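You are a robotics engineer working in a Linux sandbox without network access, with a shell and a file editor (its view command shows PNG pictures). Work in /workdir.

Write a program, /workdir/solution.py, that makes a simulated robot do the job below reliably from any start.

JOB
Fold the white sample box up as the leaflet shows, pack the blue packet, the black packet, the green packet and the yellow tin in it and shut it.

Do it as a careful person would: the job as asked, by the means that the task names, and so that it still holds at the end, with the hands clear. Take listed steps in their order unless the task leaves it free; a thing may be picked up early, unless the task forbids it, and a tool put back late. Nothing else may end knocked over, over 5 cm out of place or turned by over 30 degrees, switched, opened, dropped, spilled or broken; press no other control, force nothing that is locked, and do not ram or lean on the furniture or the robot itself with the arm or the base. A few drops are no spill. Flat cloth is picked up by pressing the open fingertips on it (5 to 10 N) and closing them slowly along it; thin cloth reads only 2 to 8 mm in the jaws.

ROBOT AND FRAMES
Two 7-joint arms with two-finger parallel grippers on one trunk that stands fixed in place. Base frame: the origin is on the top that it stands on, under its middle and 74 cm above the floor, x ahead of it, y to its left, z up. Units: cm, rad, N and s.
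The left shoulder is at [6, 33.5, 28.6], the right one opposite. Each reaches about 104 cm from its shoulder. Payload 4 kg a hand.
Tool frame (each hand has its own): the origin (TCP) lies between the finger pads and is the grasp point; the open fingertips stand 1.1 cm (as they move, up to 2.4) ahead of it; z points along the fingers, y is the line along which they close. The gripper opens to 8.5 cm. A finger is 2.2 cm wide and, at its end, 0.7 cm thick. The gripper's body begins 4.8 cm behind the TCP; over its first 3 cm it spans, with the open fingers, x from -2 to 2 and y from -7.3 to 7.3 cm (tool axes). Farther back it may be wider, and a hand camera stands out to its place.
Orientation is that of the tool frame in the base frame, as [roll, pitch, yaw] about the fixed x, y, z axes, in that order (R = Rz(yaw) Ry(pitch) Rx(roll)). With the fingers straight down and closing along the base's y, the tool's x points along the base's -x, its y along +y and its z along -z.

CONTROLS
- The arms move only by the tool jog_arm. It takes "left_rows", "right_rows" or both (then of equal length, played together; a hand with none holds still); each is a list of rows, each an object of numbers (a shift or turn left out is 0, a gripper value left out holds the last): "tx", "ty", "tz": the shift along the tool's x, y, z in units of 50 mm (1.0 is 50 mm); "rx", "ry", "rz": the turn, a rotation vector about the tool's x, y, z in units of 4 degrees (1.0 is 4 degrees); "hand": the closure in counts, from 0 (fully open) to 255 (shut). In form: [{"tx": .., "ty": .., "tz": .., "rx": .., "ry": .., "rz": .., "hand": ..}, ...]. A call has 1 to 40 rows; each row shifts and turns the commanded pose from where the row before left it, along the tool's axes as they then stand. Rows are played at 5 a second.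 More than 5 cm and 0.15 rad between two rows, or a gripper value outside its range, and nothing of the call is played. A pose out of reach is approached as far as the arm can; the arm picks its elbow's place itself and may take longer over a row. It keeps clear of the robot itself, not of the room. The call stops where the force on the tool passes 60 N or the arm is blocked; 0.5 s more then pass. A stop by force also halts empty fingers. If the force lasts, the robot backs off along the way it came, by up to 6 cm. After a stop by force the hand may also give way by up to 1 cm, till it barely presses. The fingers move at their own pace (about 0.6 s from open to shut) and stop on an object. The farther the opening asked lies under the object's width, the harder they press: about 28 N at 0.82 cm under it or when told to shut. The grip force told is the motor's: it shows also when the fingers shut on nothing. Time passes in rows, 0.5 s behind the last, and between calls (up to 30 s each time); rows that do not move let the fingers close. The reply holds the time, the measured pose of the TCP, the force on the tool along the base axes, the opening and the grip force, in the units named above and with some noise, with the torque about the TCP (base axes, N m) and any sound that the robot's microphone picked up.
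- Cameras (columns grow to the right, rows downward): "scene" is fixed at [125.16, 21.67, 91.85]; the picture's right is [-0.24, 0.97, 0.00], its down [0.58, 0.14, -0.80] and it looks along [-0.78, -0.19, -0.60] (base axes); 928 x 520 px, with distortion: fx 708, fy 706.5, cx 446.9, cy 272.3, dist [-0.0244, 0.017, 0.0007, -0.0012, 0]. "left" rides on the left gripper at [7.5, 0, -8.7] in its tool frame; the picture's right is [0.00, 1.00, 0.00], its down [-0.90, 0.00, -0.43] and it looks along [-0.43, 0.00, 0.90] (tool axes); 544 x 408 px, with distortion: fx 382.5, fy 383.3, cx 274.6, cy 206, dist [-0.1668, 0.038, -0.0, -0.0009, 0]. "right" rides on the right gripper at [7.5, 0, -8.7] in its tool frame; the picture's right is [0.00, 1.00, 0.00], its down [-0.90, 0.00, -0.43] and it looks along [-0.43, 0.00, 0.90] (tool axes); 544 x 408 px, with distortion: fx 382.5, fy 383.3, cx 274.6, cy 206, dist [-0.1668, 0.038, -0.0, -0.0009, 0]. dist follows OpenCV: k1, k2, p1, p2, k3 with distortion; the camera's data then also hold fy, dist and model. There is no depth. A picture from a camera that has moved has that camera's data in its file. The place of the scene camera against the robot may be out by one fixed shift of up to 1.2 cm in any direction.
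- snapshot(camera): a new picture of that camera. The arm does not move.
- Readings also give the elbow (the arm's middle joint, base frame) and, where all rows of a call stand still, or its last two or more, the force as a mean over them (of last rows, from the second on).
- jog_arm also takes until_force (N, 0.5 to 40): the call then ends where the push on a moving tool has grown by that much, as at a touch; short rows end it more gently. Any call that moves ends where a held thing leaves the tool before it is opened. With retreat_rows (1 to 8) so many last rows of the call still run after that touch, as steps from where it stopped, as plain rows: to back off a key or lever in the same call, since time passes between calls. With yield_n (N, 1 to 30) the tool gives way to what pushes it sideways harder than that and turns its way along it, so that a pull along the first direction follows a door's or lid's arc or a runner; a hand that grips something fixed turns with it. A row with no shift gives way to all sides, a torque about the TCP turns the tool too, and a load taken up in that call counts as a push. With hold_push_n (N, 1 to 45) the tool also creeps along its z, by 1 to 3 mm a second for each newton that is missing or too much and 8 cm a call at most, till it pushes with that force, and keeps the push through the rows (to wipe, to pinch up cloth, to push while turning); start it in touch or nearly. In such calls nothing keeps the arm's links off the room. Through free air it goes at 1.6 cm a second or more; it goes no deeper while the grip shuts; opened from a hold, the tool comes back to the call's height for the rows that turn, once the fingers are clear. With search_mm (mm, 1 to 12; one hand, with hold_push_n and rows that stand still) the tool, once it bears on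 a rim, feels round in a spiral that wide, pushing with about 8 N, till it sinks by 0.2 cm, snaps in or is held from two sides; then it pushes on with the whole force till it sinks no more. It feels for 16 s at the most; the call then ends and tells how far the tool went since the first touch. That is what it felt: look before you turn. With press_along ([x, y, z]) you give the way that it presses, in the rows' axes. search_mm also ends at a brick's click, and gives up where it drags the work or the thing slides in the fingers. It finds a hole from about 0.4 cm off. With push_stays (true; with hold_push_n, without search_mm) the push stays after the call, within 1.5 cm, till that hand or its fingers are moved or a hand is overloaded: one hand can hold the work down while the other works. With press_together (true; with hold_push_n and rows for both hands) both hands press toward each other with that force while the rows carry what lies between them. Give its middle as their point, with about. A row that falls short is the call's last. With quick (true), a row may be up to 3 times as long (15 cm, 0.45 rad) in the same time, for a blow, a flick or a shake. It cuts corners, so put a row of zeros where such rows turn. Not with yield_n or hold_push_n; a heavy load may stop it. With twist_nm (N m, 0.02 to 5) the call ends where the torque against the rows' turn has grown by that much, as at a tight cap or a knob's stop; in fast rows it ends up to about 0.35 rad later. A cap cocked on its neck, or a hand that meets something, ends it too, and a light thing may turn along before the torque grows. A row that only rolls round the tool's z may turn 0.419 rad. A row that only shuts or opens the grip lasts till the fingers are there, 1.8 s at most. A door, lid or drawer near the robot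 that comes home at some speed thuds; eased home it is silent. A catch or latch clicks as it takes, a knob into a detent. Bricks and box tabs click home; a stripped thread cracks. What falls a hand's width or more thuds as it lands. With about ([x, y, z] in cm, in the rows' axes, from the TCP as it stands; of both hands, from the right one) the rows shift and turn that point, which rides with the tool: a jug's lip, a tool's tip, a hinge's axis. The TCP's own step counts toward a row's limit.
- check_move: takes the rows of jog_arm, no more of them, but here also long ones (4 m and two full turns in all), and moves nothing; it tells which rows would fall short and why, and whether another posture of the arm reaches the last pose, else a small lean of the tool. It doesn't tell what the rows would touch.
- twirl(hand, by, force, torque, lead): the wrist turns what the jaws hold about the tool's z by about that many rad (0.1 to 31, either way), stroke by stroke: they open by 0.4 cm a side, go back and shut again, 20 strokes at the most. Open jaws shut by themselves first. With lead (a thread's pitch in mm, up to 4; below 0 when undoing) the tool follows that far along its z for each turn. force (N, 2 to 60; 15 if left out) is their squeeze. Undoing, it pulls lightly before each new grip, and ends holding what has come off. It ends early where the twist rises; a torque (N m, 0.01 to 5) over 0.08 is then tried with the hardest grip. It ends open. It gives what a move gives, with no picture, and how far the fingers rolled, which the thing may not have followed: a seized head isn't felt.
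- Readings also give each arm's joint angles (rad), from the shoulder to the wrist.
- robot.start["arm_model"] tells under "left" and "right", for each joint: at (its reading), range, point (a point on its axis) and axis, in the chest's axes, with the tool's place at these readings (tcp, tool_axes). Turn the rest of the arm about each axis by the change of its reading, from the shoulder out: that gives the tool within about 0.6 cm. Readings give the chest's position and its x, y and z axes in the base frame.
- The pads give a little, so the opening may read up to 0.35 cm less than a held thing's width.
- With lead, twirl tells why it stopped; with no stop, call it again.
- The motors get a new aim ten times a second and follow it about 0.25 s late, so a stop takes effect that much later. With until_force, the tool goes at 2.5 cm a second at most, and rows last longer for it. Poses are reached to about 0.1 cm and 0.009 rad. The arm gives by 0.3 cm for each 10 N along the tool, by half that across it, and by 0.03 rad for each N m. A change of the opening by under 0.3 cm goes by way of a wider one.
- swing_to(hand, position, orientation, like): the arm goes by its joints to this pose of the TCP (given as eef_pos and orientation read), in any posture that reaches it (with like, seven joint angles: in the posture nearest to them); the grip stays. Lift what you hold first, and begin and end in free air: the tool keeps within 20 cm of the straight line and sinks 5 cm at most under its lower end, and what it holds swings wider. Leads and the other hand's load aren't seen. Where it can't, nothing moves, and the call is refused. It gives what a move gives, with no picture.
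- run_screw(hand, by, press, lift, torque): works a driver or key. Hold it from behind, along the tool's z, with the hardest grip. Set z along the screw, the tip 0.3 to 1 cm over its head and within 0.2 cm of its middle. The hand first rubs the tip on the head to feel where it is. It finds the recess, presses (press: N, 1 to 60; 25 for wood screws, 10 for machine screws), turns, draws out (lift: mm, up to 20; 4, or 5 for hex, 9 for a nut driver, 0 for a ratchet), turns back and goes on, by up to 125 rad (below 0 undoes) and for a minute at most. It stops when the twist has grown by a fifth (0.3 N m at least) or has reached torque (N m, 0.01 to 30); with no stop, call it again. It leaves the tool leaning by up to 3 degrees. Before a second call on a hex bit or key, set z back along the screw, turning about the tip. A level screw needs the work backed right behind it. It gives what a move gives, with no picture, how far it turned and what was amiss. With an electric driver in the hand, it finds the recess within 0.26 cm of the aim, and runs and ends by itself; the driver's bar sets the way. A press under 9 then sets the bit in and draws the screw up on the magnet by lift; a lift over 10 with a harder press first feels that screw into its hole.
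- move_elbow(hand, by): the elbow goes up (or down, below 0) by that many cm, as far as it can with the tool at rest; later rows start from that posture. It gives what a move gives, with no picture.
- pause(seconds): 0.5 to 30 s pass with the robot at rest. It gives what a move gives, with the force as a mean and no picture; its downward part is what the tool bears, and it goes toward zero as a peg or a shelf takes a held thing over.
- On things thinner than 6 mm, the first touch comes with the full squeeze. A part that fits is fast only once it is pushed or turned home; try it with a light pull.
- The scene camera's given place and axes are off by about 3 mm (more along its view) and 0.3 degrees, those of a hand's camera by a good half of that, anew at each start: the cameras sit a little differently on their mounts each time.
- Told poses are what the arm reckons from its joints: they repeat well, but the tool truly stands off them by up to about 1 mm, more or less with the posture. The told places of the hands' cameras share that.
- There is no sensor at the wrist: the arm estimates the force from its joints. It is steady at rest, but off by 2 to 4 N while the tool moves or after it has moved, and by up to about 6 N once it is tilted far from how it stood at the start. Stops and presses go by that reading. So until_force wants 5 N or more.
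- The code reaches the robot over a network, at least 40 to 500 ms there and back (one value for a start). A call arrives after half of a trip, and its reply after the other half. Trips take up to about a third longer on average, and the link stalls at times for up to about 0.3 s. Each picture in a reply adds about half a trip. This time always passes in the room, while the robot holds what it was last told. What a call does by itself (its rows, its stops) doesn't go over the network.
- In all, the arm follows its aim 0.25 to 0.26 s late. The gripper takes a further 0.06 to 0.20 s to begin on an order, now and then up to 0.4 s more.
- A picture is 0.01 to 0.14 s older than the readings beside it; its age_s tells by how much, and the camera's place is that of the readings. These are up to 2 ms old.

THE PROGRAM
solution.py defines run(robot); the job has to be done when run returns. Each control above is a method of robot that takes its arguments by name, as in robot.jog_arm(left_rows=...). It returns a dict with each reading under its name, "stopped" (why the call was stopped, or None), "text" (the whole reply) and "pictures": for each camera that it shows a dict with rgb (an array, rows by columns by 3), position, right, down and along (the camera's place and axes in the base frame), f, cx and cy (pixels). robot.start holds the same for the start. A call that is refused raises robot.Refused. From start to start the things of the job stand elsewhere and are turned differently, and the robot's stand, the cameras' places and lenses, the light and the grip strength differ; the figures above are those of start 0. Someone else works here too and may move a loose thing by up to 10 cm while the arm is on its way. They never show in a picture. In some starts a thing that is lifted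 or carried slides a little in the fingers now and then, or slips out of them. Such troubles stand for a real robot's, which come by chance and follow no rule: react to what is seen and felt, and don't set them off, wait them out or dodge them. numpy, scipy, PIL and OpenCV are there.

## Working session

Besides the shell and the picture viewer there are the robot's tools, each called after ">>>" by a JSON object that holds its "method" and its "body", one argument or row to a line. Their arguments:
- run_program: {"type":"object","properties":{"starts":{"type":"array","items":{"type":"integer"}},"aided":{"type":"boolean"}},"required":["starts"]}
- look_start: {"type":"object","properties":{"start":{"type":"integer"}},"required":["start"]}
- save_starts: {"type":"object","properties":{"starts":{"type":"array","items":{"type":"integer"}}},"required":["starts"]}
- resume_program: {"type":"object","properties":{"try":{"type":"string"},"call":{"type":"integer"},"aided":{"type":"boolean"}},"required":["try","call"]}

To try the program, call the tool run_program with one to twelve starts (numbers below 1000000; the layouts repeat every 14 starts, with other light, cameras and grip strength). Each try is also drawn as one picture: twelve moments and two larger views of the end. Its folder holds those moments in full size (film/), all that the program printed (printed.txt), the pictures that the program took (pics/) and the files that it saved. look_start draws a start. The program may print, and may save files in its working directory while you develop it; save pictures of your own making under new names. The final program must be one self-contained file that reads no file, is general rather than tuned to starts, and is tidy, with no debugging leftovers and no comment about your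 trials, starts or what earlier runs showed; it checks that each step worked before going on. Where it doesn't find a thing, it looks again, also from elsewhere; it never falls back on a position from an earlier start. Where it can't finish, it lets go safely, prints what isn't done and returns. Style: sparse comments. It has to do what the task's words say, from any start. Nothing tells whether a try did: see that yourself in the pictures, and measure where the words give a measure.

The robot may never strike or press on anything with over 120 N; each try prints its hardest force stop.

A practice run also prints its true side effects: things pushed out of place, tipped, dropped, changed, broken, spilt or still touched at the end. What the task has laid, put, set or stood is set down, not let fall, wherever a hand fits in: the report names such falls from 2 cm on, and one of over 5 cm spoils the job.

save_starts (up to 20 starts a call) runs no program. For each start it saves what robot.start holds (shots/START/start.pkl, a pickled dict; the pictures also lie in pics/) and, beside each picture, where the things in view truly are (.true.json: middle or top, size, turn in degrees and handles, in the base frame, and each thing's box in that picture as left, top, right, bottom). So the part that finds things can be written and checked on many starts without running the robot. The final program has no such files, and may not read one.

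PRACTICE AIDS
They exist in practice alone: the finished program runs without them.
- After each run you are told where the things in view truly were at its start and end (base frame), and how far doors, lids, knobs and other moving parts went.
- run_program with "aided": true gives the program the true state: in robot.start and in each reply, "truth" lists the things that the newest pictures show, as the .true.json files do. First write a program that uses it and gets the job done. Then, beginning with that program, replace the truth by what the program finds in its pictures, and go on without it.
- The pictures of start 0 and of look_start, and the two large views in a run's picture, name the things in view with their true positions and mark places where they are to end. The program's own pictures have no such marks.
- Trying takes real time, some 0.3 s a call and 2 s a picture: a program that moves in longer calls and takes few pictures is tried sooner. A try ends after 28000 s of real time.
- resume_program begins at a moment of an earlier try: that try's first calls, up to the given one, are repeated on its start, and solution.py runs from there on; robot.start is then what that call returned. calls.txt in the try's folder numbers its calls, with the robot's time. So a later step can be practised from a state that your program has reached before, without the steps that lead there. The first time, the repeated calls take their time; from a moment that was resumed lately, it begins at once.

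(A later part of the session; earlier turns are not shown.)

```bash
cd /workdir; sed -n 1,520p solution.py
```

```text
"""Fold the sample box, pack the four things in it and shut it. Units: cm, N; hinge and yaw angles in degrees."""
import itertools
from collections import Counter, namedtuple
from contextlib import suppress
from functools import cache

import cv2
import numpy as np
from scipy import ndimage, sparse
from scipy.sparse.csgraph import dijkstra
from scipy.spatial import cKDTree
from scipy.spatial.transform import Rotation

X, Y, Z = np.eye(3)
HANDS = ('left', 'right')
OTHER = {'left': 'right', 'right': 'left'}
OPEN = 8.5


class Trouble(Exception):
    pass


def need(condition, complaint):
    if not condition:
        raise Trouble(complaint)


# ---------------------------------------------------------------- geometry

def sin(a):
    return np.sin(np.radians(a))


def cos(a):
    return np.cos(np.radians(a))


def norm(v):
    return np.linalg.norm(v, axis=-1)


def wrap(a):
    return (a + 180) % 360 - 180


def polar(a):
    return np.array([cos(a), sin(a)])


def spin(axis, angle):
    """Rotation matrices about a unit axis, for one angle or an array of them (rad)."""
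    k = np.cross(np.eye(3), axis)
    angle = np.asarray(angle, float)[..., None, None]
    return np.eye(3) + np.sin(angle) * k + (1 - np.cos(angle)) * (k @ k)


def turn_between(a, b):
    return Rotation.from_matrix(a.T @ b).as_rotvec()


def facing(z, x):
    """Tool axes with the fingers along z and the camera on the side of x."""
    z = z / norm(z)
    y = np.cross(z, x)
    y = y / norm(y)
    return np.stack([np.cross(y, z), y, z], 1)


def down(toward, lean):
    return toward * sin(lean) - Z * cos(lean)


def to_base(place, p, R=None):
    """Carry points (or a pose) from a frame on the table, place = (x, y, yaw), into the base frame."""
    place = np.asarray(place, float)
    B = spin(Z, np.radians(place[..., 2]))
    p = (B @ np.asarray(p, float)[..., None])[..., 0] + place * [1, 1, 0]
    return p if R is None else (p, B @ R)


def placed(place, poses):
    """Poses, given as (position, axes, gap[, force]) in a frame on the table, in the base frame."""
    return [(*to_base(place, *pose[:2]), pose[2], *(to_base((0, 0, place[2]), f) for f in pose[3:])) for pose in poses]


def to_local(place, p):
    place = np.asarray(place, float)
    return ((p - place * [1, 1, 0])[..., None, :] @ spin(Z, np.radians(place[..., 2])))[..., 0, :]


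# ---------------------------------------------------------------- arm model

UPPER, FORE, WRIST = 42.08, 31.43, 30.95
SIDE = {'left': 1, 'right': -1}
SHOULDER = {h: np.array([6, 33.5 * s, 28.6]) for h, s in SIDE.items()}
JOINT_SIGNS = {h: np.array([-s, 1, s, 1, s, 1, s]) for h, s in SIDE.items()}
JOINT_STIFFNESS = np.array([950] * 4 + [620] * 3) * 100
TOOL_GIVE = np.array([.017, .017, .03])
FLIP = np.diag([-1., -1, 1])
RADII = np.array([1.2, 1.2, 1.9, 1.9, 2.3, 2.3, 4.2, 2.6, 2.6, 4.5, 4.7, 4.7, 4.9, 4.5, 4.5, 4.8, 5.5, 5, 5, 5])
HAND_BALLS = 13
HAND, ARM, UPPER_ARM = slice(HAND_BALLS), slice(HAND_BALLS, None), slice(-3, None)
COLUMNS = ((0, 0, 5.5, 14), (0, 0, 2.5, 150), (6, 33.5, 5.2, 34), (6, -33.5, 5.2, 34))  # x, y, radius, top
BERTH = np.where(RADII > 2.5, 1.4, .4)  # what the robot keeps clear of the arms' bases on top of that


def tip_ahead(gap):
    return np.sqrt(5.7 ** 2 - (gap / 2 - .55) ** 2) - 3.29


def posture(hand, p, R):
    """Joint angles with the elbow up, each counted right-handed about its link."""
    v = p - WRIST * R[..., 2] - SHOULDER[hand]
    j1 = np.arctan2(v[..., 1], v[..., 0])
    j4 = np.arccos(np.clip((norm(v) ** 2 - UPPER ** 2 - FORE ** 2) / (2 * UPPER * FORE), -1, 1))
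    j2 = np.arctan2(norm(v[..., :2]), v[..., 2]) - np.arctan2(FORE * np.sin(j4), UPPER + FORE * np.cos(j4))
    M = np.swapaxes(spin(Z, j1) @ spin(Y, j2 + j4), -1, -2) @ R @ FLIP
    return np.stack([j1, j2, 0 * j1, j4, np.arctan2(M[..., 1, 2], M[..., 0, 2]),
                     np.arccos(np.clip(M[..., 2, 2], -1, 1)), np.arctan2(M[..., 2, 1], -M[..., 2, 0])], -1)


def forward(hand, q):
    """Tool pose and the joints' (point, axis) pairs."""
    p, R, joints = SHOULDER[hand], np.eye(3), []
    for i, length in enumerate((0, 0, UPPER, 0, FORE, 0, WRIST)):
        axis = Y if i % 2 else Z
        joints.append((p, R @ axis))
        R = R @ spin(axis, q[..., i])
        p = p + length * R[..., 2]
    return p, R @ FLIP, joints


def hand_balls(gap):
    tip = tip_ahead(gap)
    fingers = [(0, s * y, z) for y, z in ((gap / 2 + .2, tip - 1.2), (gap / 2 + 1.2, tip - 5.1), (4.5, -6.7))
               for s in (-1, 1)]
    return np.array(fingers + [(0, 0, -9), (7.3, 0, -10.3), (6, 0, -14), (-.5, 0, -14), (0, 0, -19.5),
                               (0, 0, -25), (0, 0, -WRIST)])


def balls(hand, p, R, gap):
    """Centres of the balls (RADII) that stand for an arm, and its joint angles."""
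    q = posture(hand, p, R)
    tool = p[..., None, :] + hand_balls(gap) @ np.swapaxes(R, -1, -2)
    lean = np.sin(q[..., 1])
    elbow = SHOULDER[hand] + UPPER * np.stack([lean * np.cos(q[..., 0]), lean * np.sin(q[..., 0]),
                                               np.cos(q[..., 1])], -1)
    links = [tool[..., -1, :] * (1 - u) + elbow * u for u in (.25, .5, .75, 1)]
    links += [elbow * (1 - u) + SHOULDER[hand] * u for u in (.22, .44, .66)]
    return np.concatenate([tool, np.stack(links, -2)], -2), q


def joint_margin(q):
    """Roughly the travel that is left before a joint's limit or a singular posture."""
    return np.minimum.reduce([(q[..., 3] - .42) * 9, (2.5 - q[..., 3]) * 20, (2.02 - q[..., 5]) * 25,
                              (q[..., 5] - .2) * 25, (2.2 - abs(q[..., 0])) * 25, (2.2 - abs(q[..., 4])) * 25,
                              (q[..., 1] + .33) * 20])


def apart(a, b, which_a=slice(None), which_b=slice(None)):
    a, b = a[..., which_a, :], b[..., which_b, :]
    squares = (a * a).sum(-1)[..., None] + (b * b).sum(-1)[..., None, :] - 2 * a @ np.swapaxes(b, -1, -2)
    return (np.sqrt(np.maximum(squares, 0)) - RADII[which_a, None] - RADII[which_b]).min((-1, -2))


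def from_columns(points, berth=0):
    return np.min([np.maximum(norm(points[..., :2] - (x, y)) - r, points[..., 2] - top) - berth * bool(y)
                   for x, y, r, top in COLUMNS], 0)


# ---------------------------------------------------------------- moving the arms

SHORT_OF = 'out of reach'


class Rig:
    """Moves the hands along ways: lists of (position, axes[, gap[, force to exert]]) in the base frame."""

    def __init__(self, robot):
        self.robot, self.room, self.heard = robot, None, ''
        self.reading = robot.start
        self.aim = {h: self.pose(h) for h in HANDS}
        self.carrying = self.barred = None

    def call(self, control, **arguments):
        try:
            reply = getattr(self.robot, control)(**arguments)
        except self.robot.Refused as refusal:
            raise Trouble(f'{control} was refused: {refusal}')
        if 'left_eef_pos' in reply:
            self.reading = reply
        self.heard += ''.join(line for line in reply['text'].split('\n') if 'heard' in line)
        return reply

    def pose(self, hand):
        return (np.array(self.reading[hand + '_eef_pos'], float),
                Rotation.from_euler('xyz', self.reading[hand + '_orientation']).as_matrix())

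    def joints(self, hand):
        return JOINT_SIGNS[hand] * self.reading[hand + '_joint angles']

    def gap(self, hand):
        return float(np.clip(self.reading[hand + '_finger_gap'], 0, OPEN))

    def body(self, hand):
        return balls(hand, *self.pose(hand), self.gap(hand))[0]

    def give(self, hand):
        """The tool's compliance matrix, cm per N."""
        p, R, joints = forward(hand, self.joints(hand))
        J = np.array([np.cross(axis, p - point) for point, axis in joints]).T
        return J / JOINT_STIFFNESS @ J.T + R * TOOL_GIVE @ R.T

    def lag(self, hand):
        return self.aim[hand][0] - self.pose(hand)[0]

    def wait(self, seconds):
        self.call('pause', seconds=seconds)

    def picture(self, camera):
        return self.call('snapshot', camera=camera)['pictures'][camera]

    def rows(self, ways, step, turn):
        rows, at = {h: [] for h in ways}, {h: self.aim[h] for h in ways}
        for k in range(max(map(len, ways.values()))):
            goals = {h: way[min(k, len(way) - 1)] for h, way in ways.items()}
            n = int(max(max(norm(g[0] - at[h][0]) / step, norm(turn_between(at[h][1], g[1])) / turn)
                        for h, g in goals.items())) + 1
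            for h, goal in goals.items():
                p, R = at[h]
                shift, rotation = (goal[0] - p) / n, turn_between(R, goal[1]) / n
                for _ in range(n):
                    values = np.r_[R.T @ shift / 5, np.degrees(rotation) / 4].tolist()
                    row = dict(zip(('tx', 'ty', 'tz', 'rx', 'ry', 'rz'), values))
                    if len(goal) > 2 and goal[2] is not None:
                        row['hand'] = float(np.clip(255 * (1 - goal[2] / OPEN), 0, 255))
                    rows[h].append(row)
                    R = R @ Rotation.from_rotvec(rotation).as_matrix()
                at[h] = goal[:2]
        return rows, at

    def play(self, ways, step=4.5, turn=.145, **options):
        """Returns why the move stopped early, or None."""
        ways = {h: [(w[0] + self.give(h) @ w[3], *w[1:3]) if len(w) > 3 else w for w in way]
                for h, way in ways.items()}
        rows, ends = self.rows(ways, step, turn)
        for i in range(0, len(next(iter(rows.values()))), 40):
            reply = self.call('jog_arm', **{h + '_rows': r[i:i + 40] for h, r in rows.items()}, **options)
            stop = reply['stopped']
            if not stop and SHORT_OF in reply['text']:
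                stop = SHORT_OF
            if stop:
                self.aim.update({h: self.pose(h) for h in ways})
                return stop
        self.aim.update(ends)
        return None

    def go(self, hand, way, step=1., turn=.12, **options):
        """Follow a way to its end; a card that leaves the fingers only interrupts it."""
        for _ in range(20):
            stop = self.play({hand: way}, step, turn, **options)
            if not stop or 'left the tool' not in stop:
                break
            p = self.pose(hand)[0]
            way = way[min(int(np.argmin([norm(w[0] - p) for w in way])) + 1, len(way) - 1):]
        need(not stop, f'the {hand} hand stopped: {stop}')

    def grip(self, hand, gap):
        self.go(hand, [(*self.aim[hand], gap)] * 3)
        return self.gap(hand)

    def press(self, hand, touch, force):
        """Bear down at a pose, deeper or less deep till the arm gives as it does under that force."""
        force = min(force, 3 / self.give(hand)[2, 2])  # an arm that lags by more counts as blocked
        for _ in range(3):
            self.go(hand, [(*touch[:3], -force * Z)], .4)
            miss = self.pose(hand)[0][2] - touch[0][2]
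            if abs(miss) < .1 * force * self.give(hand)[2, 2]:
                return
            touch = (touch[0] + np.clip(miss, -.4, .4) * Z, *touch[1:])

    def lower(self, hand, goal):
        """Descend by feel."""
        self.aim[hand] = self.pose(hand)
        stop = self.play({hand: [goal]}, .5, until_force=12)
        need(not stop, f'the {hand} hand met something on its way down')

    def rise(self, hand, height):
        p, R = self.pose(hand)
        if p[2] < height - .5:
            top = np.r_[p[:2], height]
            self.go(hand, [(p, R), (within_reach(hand, top, R), R)], 3)

    def disentangle(self, height, hands=HANDS):
        """Raise the hands; where one is hemmed in, the higher one steps away from what is nearest."""
        for hand in list(hands) * 4:
            try:
                self.rise(hand, height)
            except Trouble:
                mover = max(hands, key=lambda h: self.pose(h)[0][2] + 3 * (h == hand))
                p, R = self.aim[mover] = self.pose(mover)
                steps = p + [np.r_[3 * polar(a), 1] for a in range(0, 360, 30)]
                centres, free = self.leeway(mover, steps, np.array([R] * len(steps)), self.gap(mover))
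                free = np.minimum(free, apart(centres, self.body(OTHER[mover])[None]))
                self.play({mover: [(steps[free.argmax()], R)]}, 1, until_force=15)

    def route(self, hand, start, goal, height, roll, straight):
        """Up, over and down, unwinding the wrist the way that its limit allows."""
        ends = [(within_reach(hand, np.r_[p[:2], max(p[2], height)], R), R) for p, R in (start, goal[:2])]
        qa, qb = (posture(hand, *end) for end in ends)
        qa[6] += 2 * np.pi * np.round((roll - qa[6]) / (2 * np.pi))
        n = int(max(norm(ends[1][0] - ends[0][0]) / 3.6, abs(qb - qa).max() / .115)) + 2
        u = np.linspace(0, 1, n)[:, None]
        p, R, _ = forward(hand, qa + (qb - qa) * u)
        line = ends[0][0] + (ends[1][0] - ends[0][0]) * u
        p = line if straight else np.c_[p[:, :2], line[:, 2]]
        up, fall = (np.linspace(a, b, int(norm(b - a) / 4.2) + 2)
                    for a, b in ((start[0], ends[0][0]), (ends[1][0], goal[0])))
        p = np.r_[up[1:-1], p, fall[1:]]
        R = np.array([start[1]] * (len(up) - 2) + list(R) + [goal[1]] * (len(fall) - 1))
        return np.r_[within_reach(hand, p[:-1], R[:-1]), p[-1:]], R

    def leeway(self, hand, p, R, gap):
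        centres, q = balls(hand, p, R, gap)
        room = self.room.clearance(centres) if self.room else 9
        return centres, np.minimum(room, joint_margin(q) + 2)

    def travel(self, goals, height=9.):
        """Bring hands to their goals through free air. What falls short is planned anew, around that posture."""
        self.barred = {h: np.zeros((0, 7)) for h in HANDS}
        for attempt in range(5):
            for ways in self.plan(goals, height, attempt):
                self.aim.update({h: self.pose(h) for h in ways})
                stop = self.play(ways)
                if stop:
                    break
            if stop != SHORT_OF:
                break
            for hand, way in ways.items():
                if attempt and f'{hand} hand {SHORT_OF}' in self.reading['text']:
                    q = np.array([posture(hand, p, R) for p, R, _ in way])
                    reached = norm(q - posture(hand, *self.pose(hand))).argmin()
                    self.barred[hand] = np.r_[self.barred[hand], q[reached + 2:reached + 3]]
                self.straighten(hand)
        need(not stop, f'the arms stopped on their way: {stop}')
        for hand in goals:
            self.straighten(hand)

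    def plan(self, goals, height, attempt):
        """The legs of a journey, on which an idle hand is moved aside if need be."""
        best, orders = None, list(leg_orders(goals))
        orders = orders[-2:] if attempt > 1 else orders
        for detours, legs in itertools.product((0, 150), orders):
            if best and best[0] > (1.2 if detours else 2):
                break
            plan = self.plan_legs(legs, height, detours, max(attempt - 2, 0))
            if best is None or plan[0] > best[0] + .3 * (best[0] > 0):
                best = plan
        need(best[0] > -.5, 'no free way for the arms')
        return best[1]

    def routes(self, hand, start, goal, height, roll, detours, variant):
        """Direct ways, ever higher, then ways by postures ever farther off them. A load goes straight if it can."""
        levels = [height] + [z for z in (16, 24, 32, 40) if z > height]
        direct = itertools.product(levels[-variant:], {False, hand == self.carrying})
        for level, straight in sorted(direct, key=lambda way: way[0] - 14 * way[1]):
            yield self.route(hand, start, goal, level, roll, straight)
        random = np.random.default_rng(variant)
        qa, qb = posture(hand, *start), posture(hand, *goal[:2])
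        qa[6] = roll
        for scatter in np.linspace(.3, .9, detours):
            level = random.choice(levels)
            p, R, _ = forward(hand, qa + random.random() * (qb - qa) + scatter * random.normal(size=7) * [1, .5, 0, 1, 1, 1, .3])
            via = np.r_[p[:2], np.clip(p[2], max(level, 16), 50)], R
            if R[2, 2] < -.4 and self.leeway(hand, via[0][None], R[None], OPEN)[1][0] > 2:
                there = self.route(hand, start, via, level, roll, False)
                onward = self.route(hand, via, goal, level, posture(hand, *via)[6], False)
                yield map(np.concatenate, zip(there, onward))

    def plan_legs(self, legs, height, detours, variant):
        at = {h: self.pose(h) for h in HANDS}
        roll = {h: self.joints(h)[6] for h in HANDS}
        gaps = {h: self.gap(h) for h in HANDS}
        worst, plan = 9, []
        for leg in legs:
            ways, swept = {}, {h: balls(h, *at[h], gaps[h])[0][None] for h in HANDS}
            for h, goal in leg.items():
                gap = goal[2] if len(goal) > 2 else None
                gaps[h] = gaps[h] if gap is None else gap
                options = []
                for p, R in self.routes(h, at[h], goal, height, roll[h], detours, variant):
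                    centres, free = self.leeway(h, p, R, gaps[h])
                    free = min(free.min() + 3 - np.clip(min(free[0], free[-1]), 0, 3), 3)
                    if len(leg) == 1:
                        free = min(free, passing(centres, swept[OTHER[h]]))
                    if (norm(posture(h, p, R)[:, None] - self.barred[h]) < .12).any():
                        free = min(free, -.3)
                    options.append((free, p, R, centres))
                    if free >= 2.4:
                        break
                free, p, R, swept[h] = max(options, key=lambda option: option[0])
                ways[h] = [(a, b, gap if a[2] >= min(height, p[-1, 2]) - .1 else None) for a, b in zip(p, R)]
                worst, at[h], roll[h] = min(worst, free), goal[:2], posture(h, *goal[:2])[6]
            worst = min(worst, passing(*swept.values()))
            plan.append(ways)
        return worst, plan

    def straighten(self, hand):
        """Bring an elbow that has drifted, or a shoulder that has wound up, back to where the plans expect it."""
        p, R = self.pose(hand)
        q = posture(hand, p, R)
        if norm(self.body(hand)[HAND_BALLS + 3] - self.reading[hand + '_elbow']) > 6 and abs(q[6]) < 2.9:
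            self.call('move_elbow', hand=hand, by=20)
        if abs(self.joints(hand)[0] - q[0]) > 1.3 and abs(q[6]) < 3 and p[2] > 25 and hand != self.carrying:
            centres, free = self.leeway(hand, *forward(hand, np.linspace(self.joints(hand), q, 12))[:2], OPEN)
            if min(free.min(), apart(centres, self.body(OTHER[hand])[None]).min()) > 2.5:
                with suppress(Trouble):
                    self.call('swing_to', hand=hand, position=p.tolist(), like=(JOINT_SIGNS[hand] * q).tolist(),
                              orientation=list(self.reading[hand + '_orientation']))
        self.aim[hand] = self.pose(hand)


def within_reach(hand, p, R):
    v = p - WRIST * R[..., 2] - SHOULDER[hand]
    reach = np.sqrt(np.maximum(np.where(p[..., 2] > 12, 71, 73) ** 2 - v[..., 2] ** 2, 1))
    return p - v * [1, 1, 0] * np.maximum(1 - reach / norm(v[..., :2]), 0)[..., None]


def passing(a, b):
    """How well two moving arms clear each other. A lack counts little, as the robot keeps them from touching."""
    steps = np.arange(max(len(a), len(b)))
    between = apart(*(centres[np.minimum(steps, len(centres) - 1)] for centres in (a, b)))
    between = between.min() - max(min(between[0], between[-1], 6) - 2.5, 0)
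    return max(between, between / 50)


def ready(hand):
    return np.array([40., 40 * SIDE[hand], 38]), facing(-Z, X)


def leg_orders(goals):
    yield [goals]
    if len(goals) == 2:
        for h in HANDS:
            yield [{h: goals[h]}, {OTHER[h]: goals[OTHER[h]]}]
    for h in goals:
        aside = {OTHER[h]: ready(OTHER[h])}
        rest = [{OTHER[h]: goals[OTHER[h]]}] if len(goals) == 2 else []
        yield [{**aside, h: goals[h]}] + rest
        yield [aside, {h: goals[h]}] + rest


# ---------------------------------------------------------------- the box and the things

# The box's frame: origin in the middle of its floor, x across, -y to the front wall, +y to the lid.
CARD = .3
SIGNS = (-1, 1)


def strip(y0, y1, half):
    return [(-half, y0), (half, y0), (half, y1), (-half, y1)]


def mirrored(outline, sx, sy=1):
    return [(sx * x, sy * y) for x, y in outline]


# name: parent, direction away from the hinge, the hinge's distance along it, outline on the flat blank
PANELS = {
    'floor': (None, Y, 0, strip(-7.66, 7.66, 8.65)),
    'front': ('floor', -Y, 7.66, strip(-7.66, -12.78, 8.79)),
    'top': ('front', -Y, 12.78, strip(-12.78, -13.43, 8.4)),
    'inner': ('top', -Y, 13.43, strip(-13.43, -18.45, 8.15)),
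    'back': ('floor', Y, 7.66, strip(7.66, 12.77, 8.7)),
    'lid': ('back', Y, 12.77, strip(12.77, 27.04, 8.19)),
    'flap': ('lid', Y, 27.04, [(-7.7, 27.04), (7.7, 27.04), (6.5, 31.25), (-6.5, 31.25)]),
    **{('side', s): ('floor', s * X, 8.65, mirrored([(8.65, -7.35), (13.74, -7.35), (13.74, 7.35), (8.65, 7.35)], s))
       for s in SIGNS},
    **{('ear', s, t): (('side', s), t * Y, 7.33,
                       mirrored([(8.95, 7.33), (13.55, 7.33), (13.55, 11.3), (12.55, 13.26), (8.95, 13.26)], s, t))
       for s in SIGNS for t in SIGNS},
    **{('wing', s): ('lid', s * X, 8.19, mirrored([(8.19, 13.4), (9.2, 13.6), (10.4, 14.8), (11.5, 16.3), (12.4, 18),
                                                    (12.4, 24.6), (8.19, 26.3)], s)) for s in SIGNS},
}
# name: length, width, height
THINGS = {'blue packet': (7, 3.6, 1.9), 'black packet': (6.6, 3, 1.7), 'green packet': (5.2, 4, 1.9),
          'yellow tin': (4.8, 4.8, 1.8)}
TIPPED = ' on its side'
SIZES = {**THINGS, **{name + TIPPED: (a, c, b) for name, (a, b, c) in THINGS.items() if 'packet' in name}}
SLOTS = {'blue packet': (-3.2, -2.1), 'black packet': (3.4, 3.45), 'green packet': (3.1, -3), 'yellow tin': (-2.5, 4.35)}


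def panels(angles):
    """Each panel's mid-plane outline and inner normal in the box's frame."""
    frames, out = {None: (np.eye(3), np.zeros(3))}, {}
    for name, (parent, away, distance, outline) in PANELS.items():
        R, t = frames[parent]
        hinge, Q = away * distance + CARD / 2 * Z, spin(np.cross(away, Z), np.radians(angles.get(name, 0)))
        R, t = frames[name] = R @ Q, t + R @ (hinge - Q @ hinge)
        out[name] = np.c_[outline, np.full(len(outline), CARD / 2)] @ R.T + t, R[:, 2]
    return out


def edge_points(outline, spacing):
    return np.concatenate([np.linspace(a, b, int(norm(b - a) / spacing) + 1, endpoint=False)
                           for a, b in zip(outline, np.roll(outline, -1, 0))])


def box_points(angles, spacing=2.5):
    """Points on the edges of all panels and within the large ones."""
    shape = panels(angles)
    outlines = [mid for mid, _ in shape.values()]
    outlines += [(shape[k][0] + shape[k][0].mean(0)) / 2 for k in ('floor', 'lid')]
    points = np.concatenate([edge_points(outline, spacing) for outline in outlines])
    return points[np.unique(np.round(points / spacing * 2), axis=0, return_index=True)[1]]


def box_middle(angles):
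    return np.mean([mid.mean(0) for mid, _ in panels(angles).values()], 0) * [1, 1, 0] + 2 * Y
```

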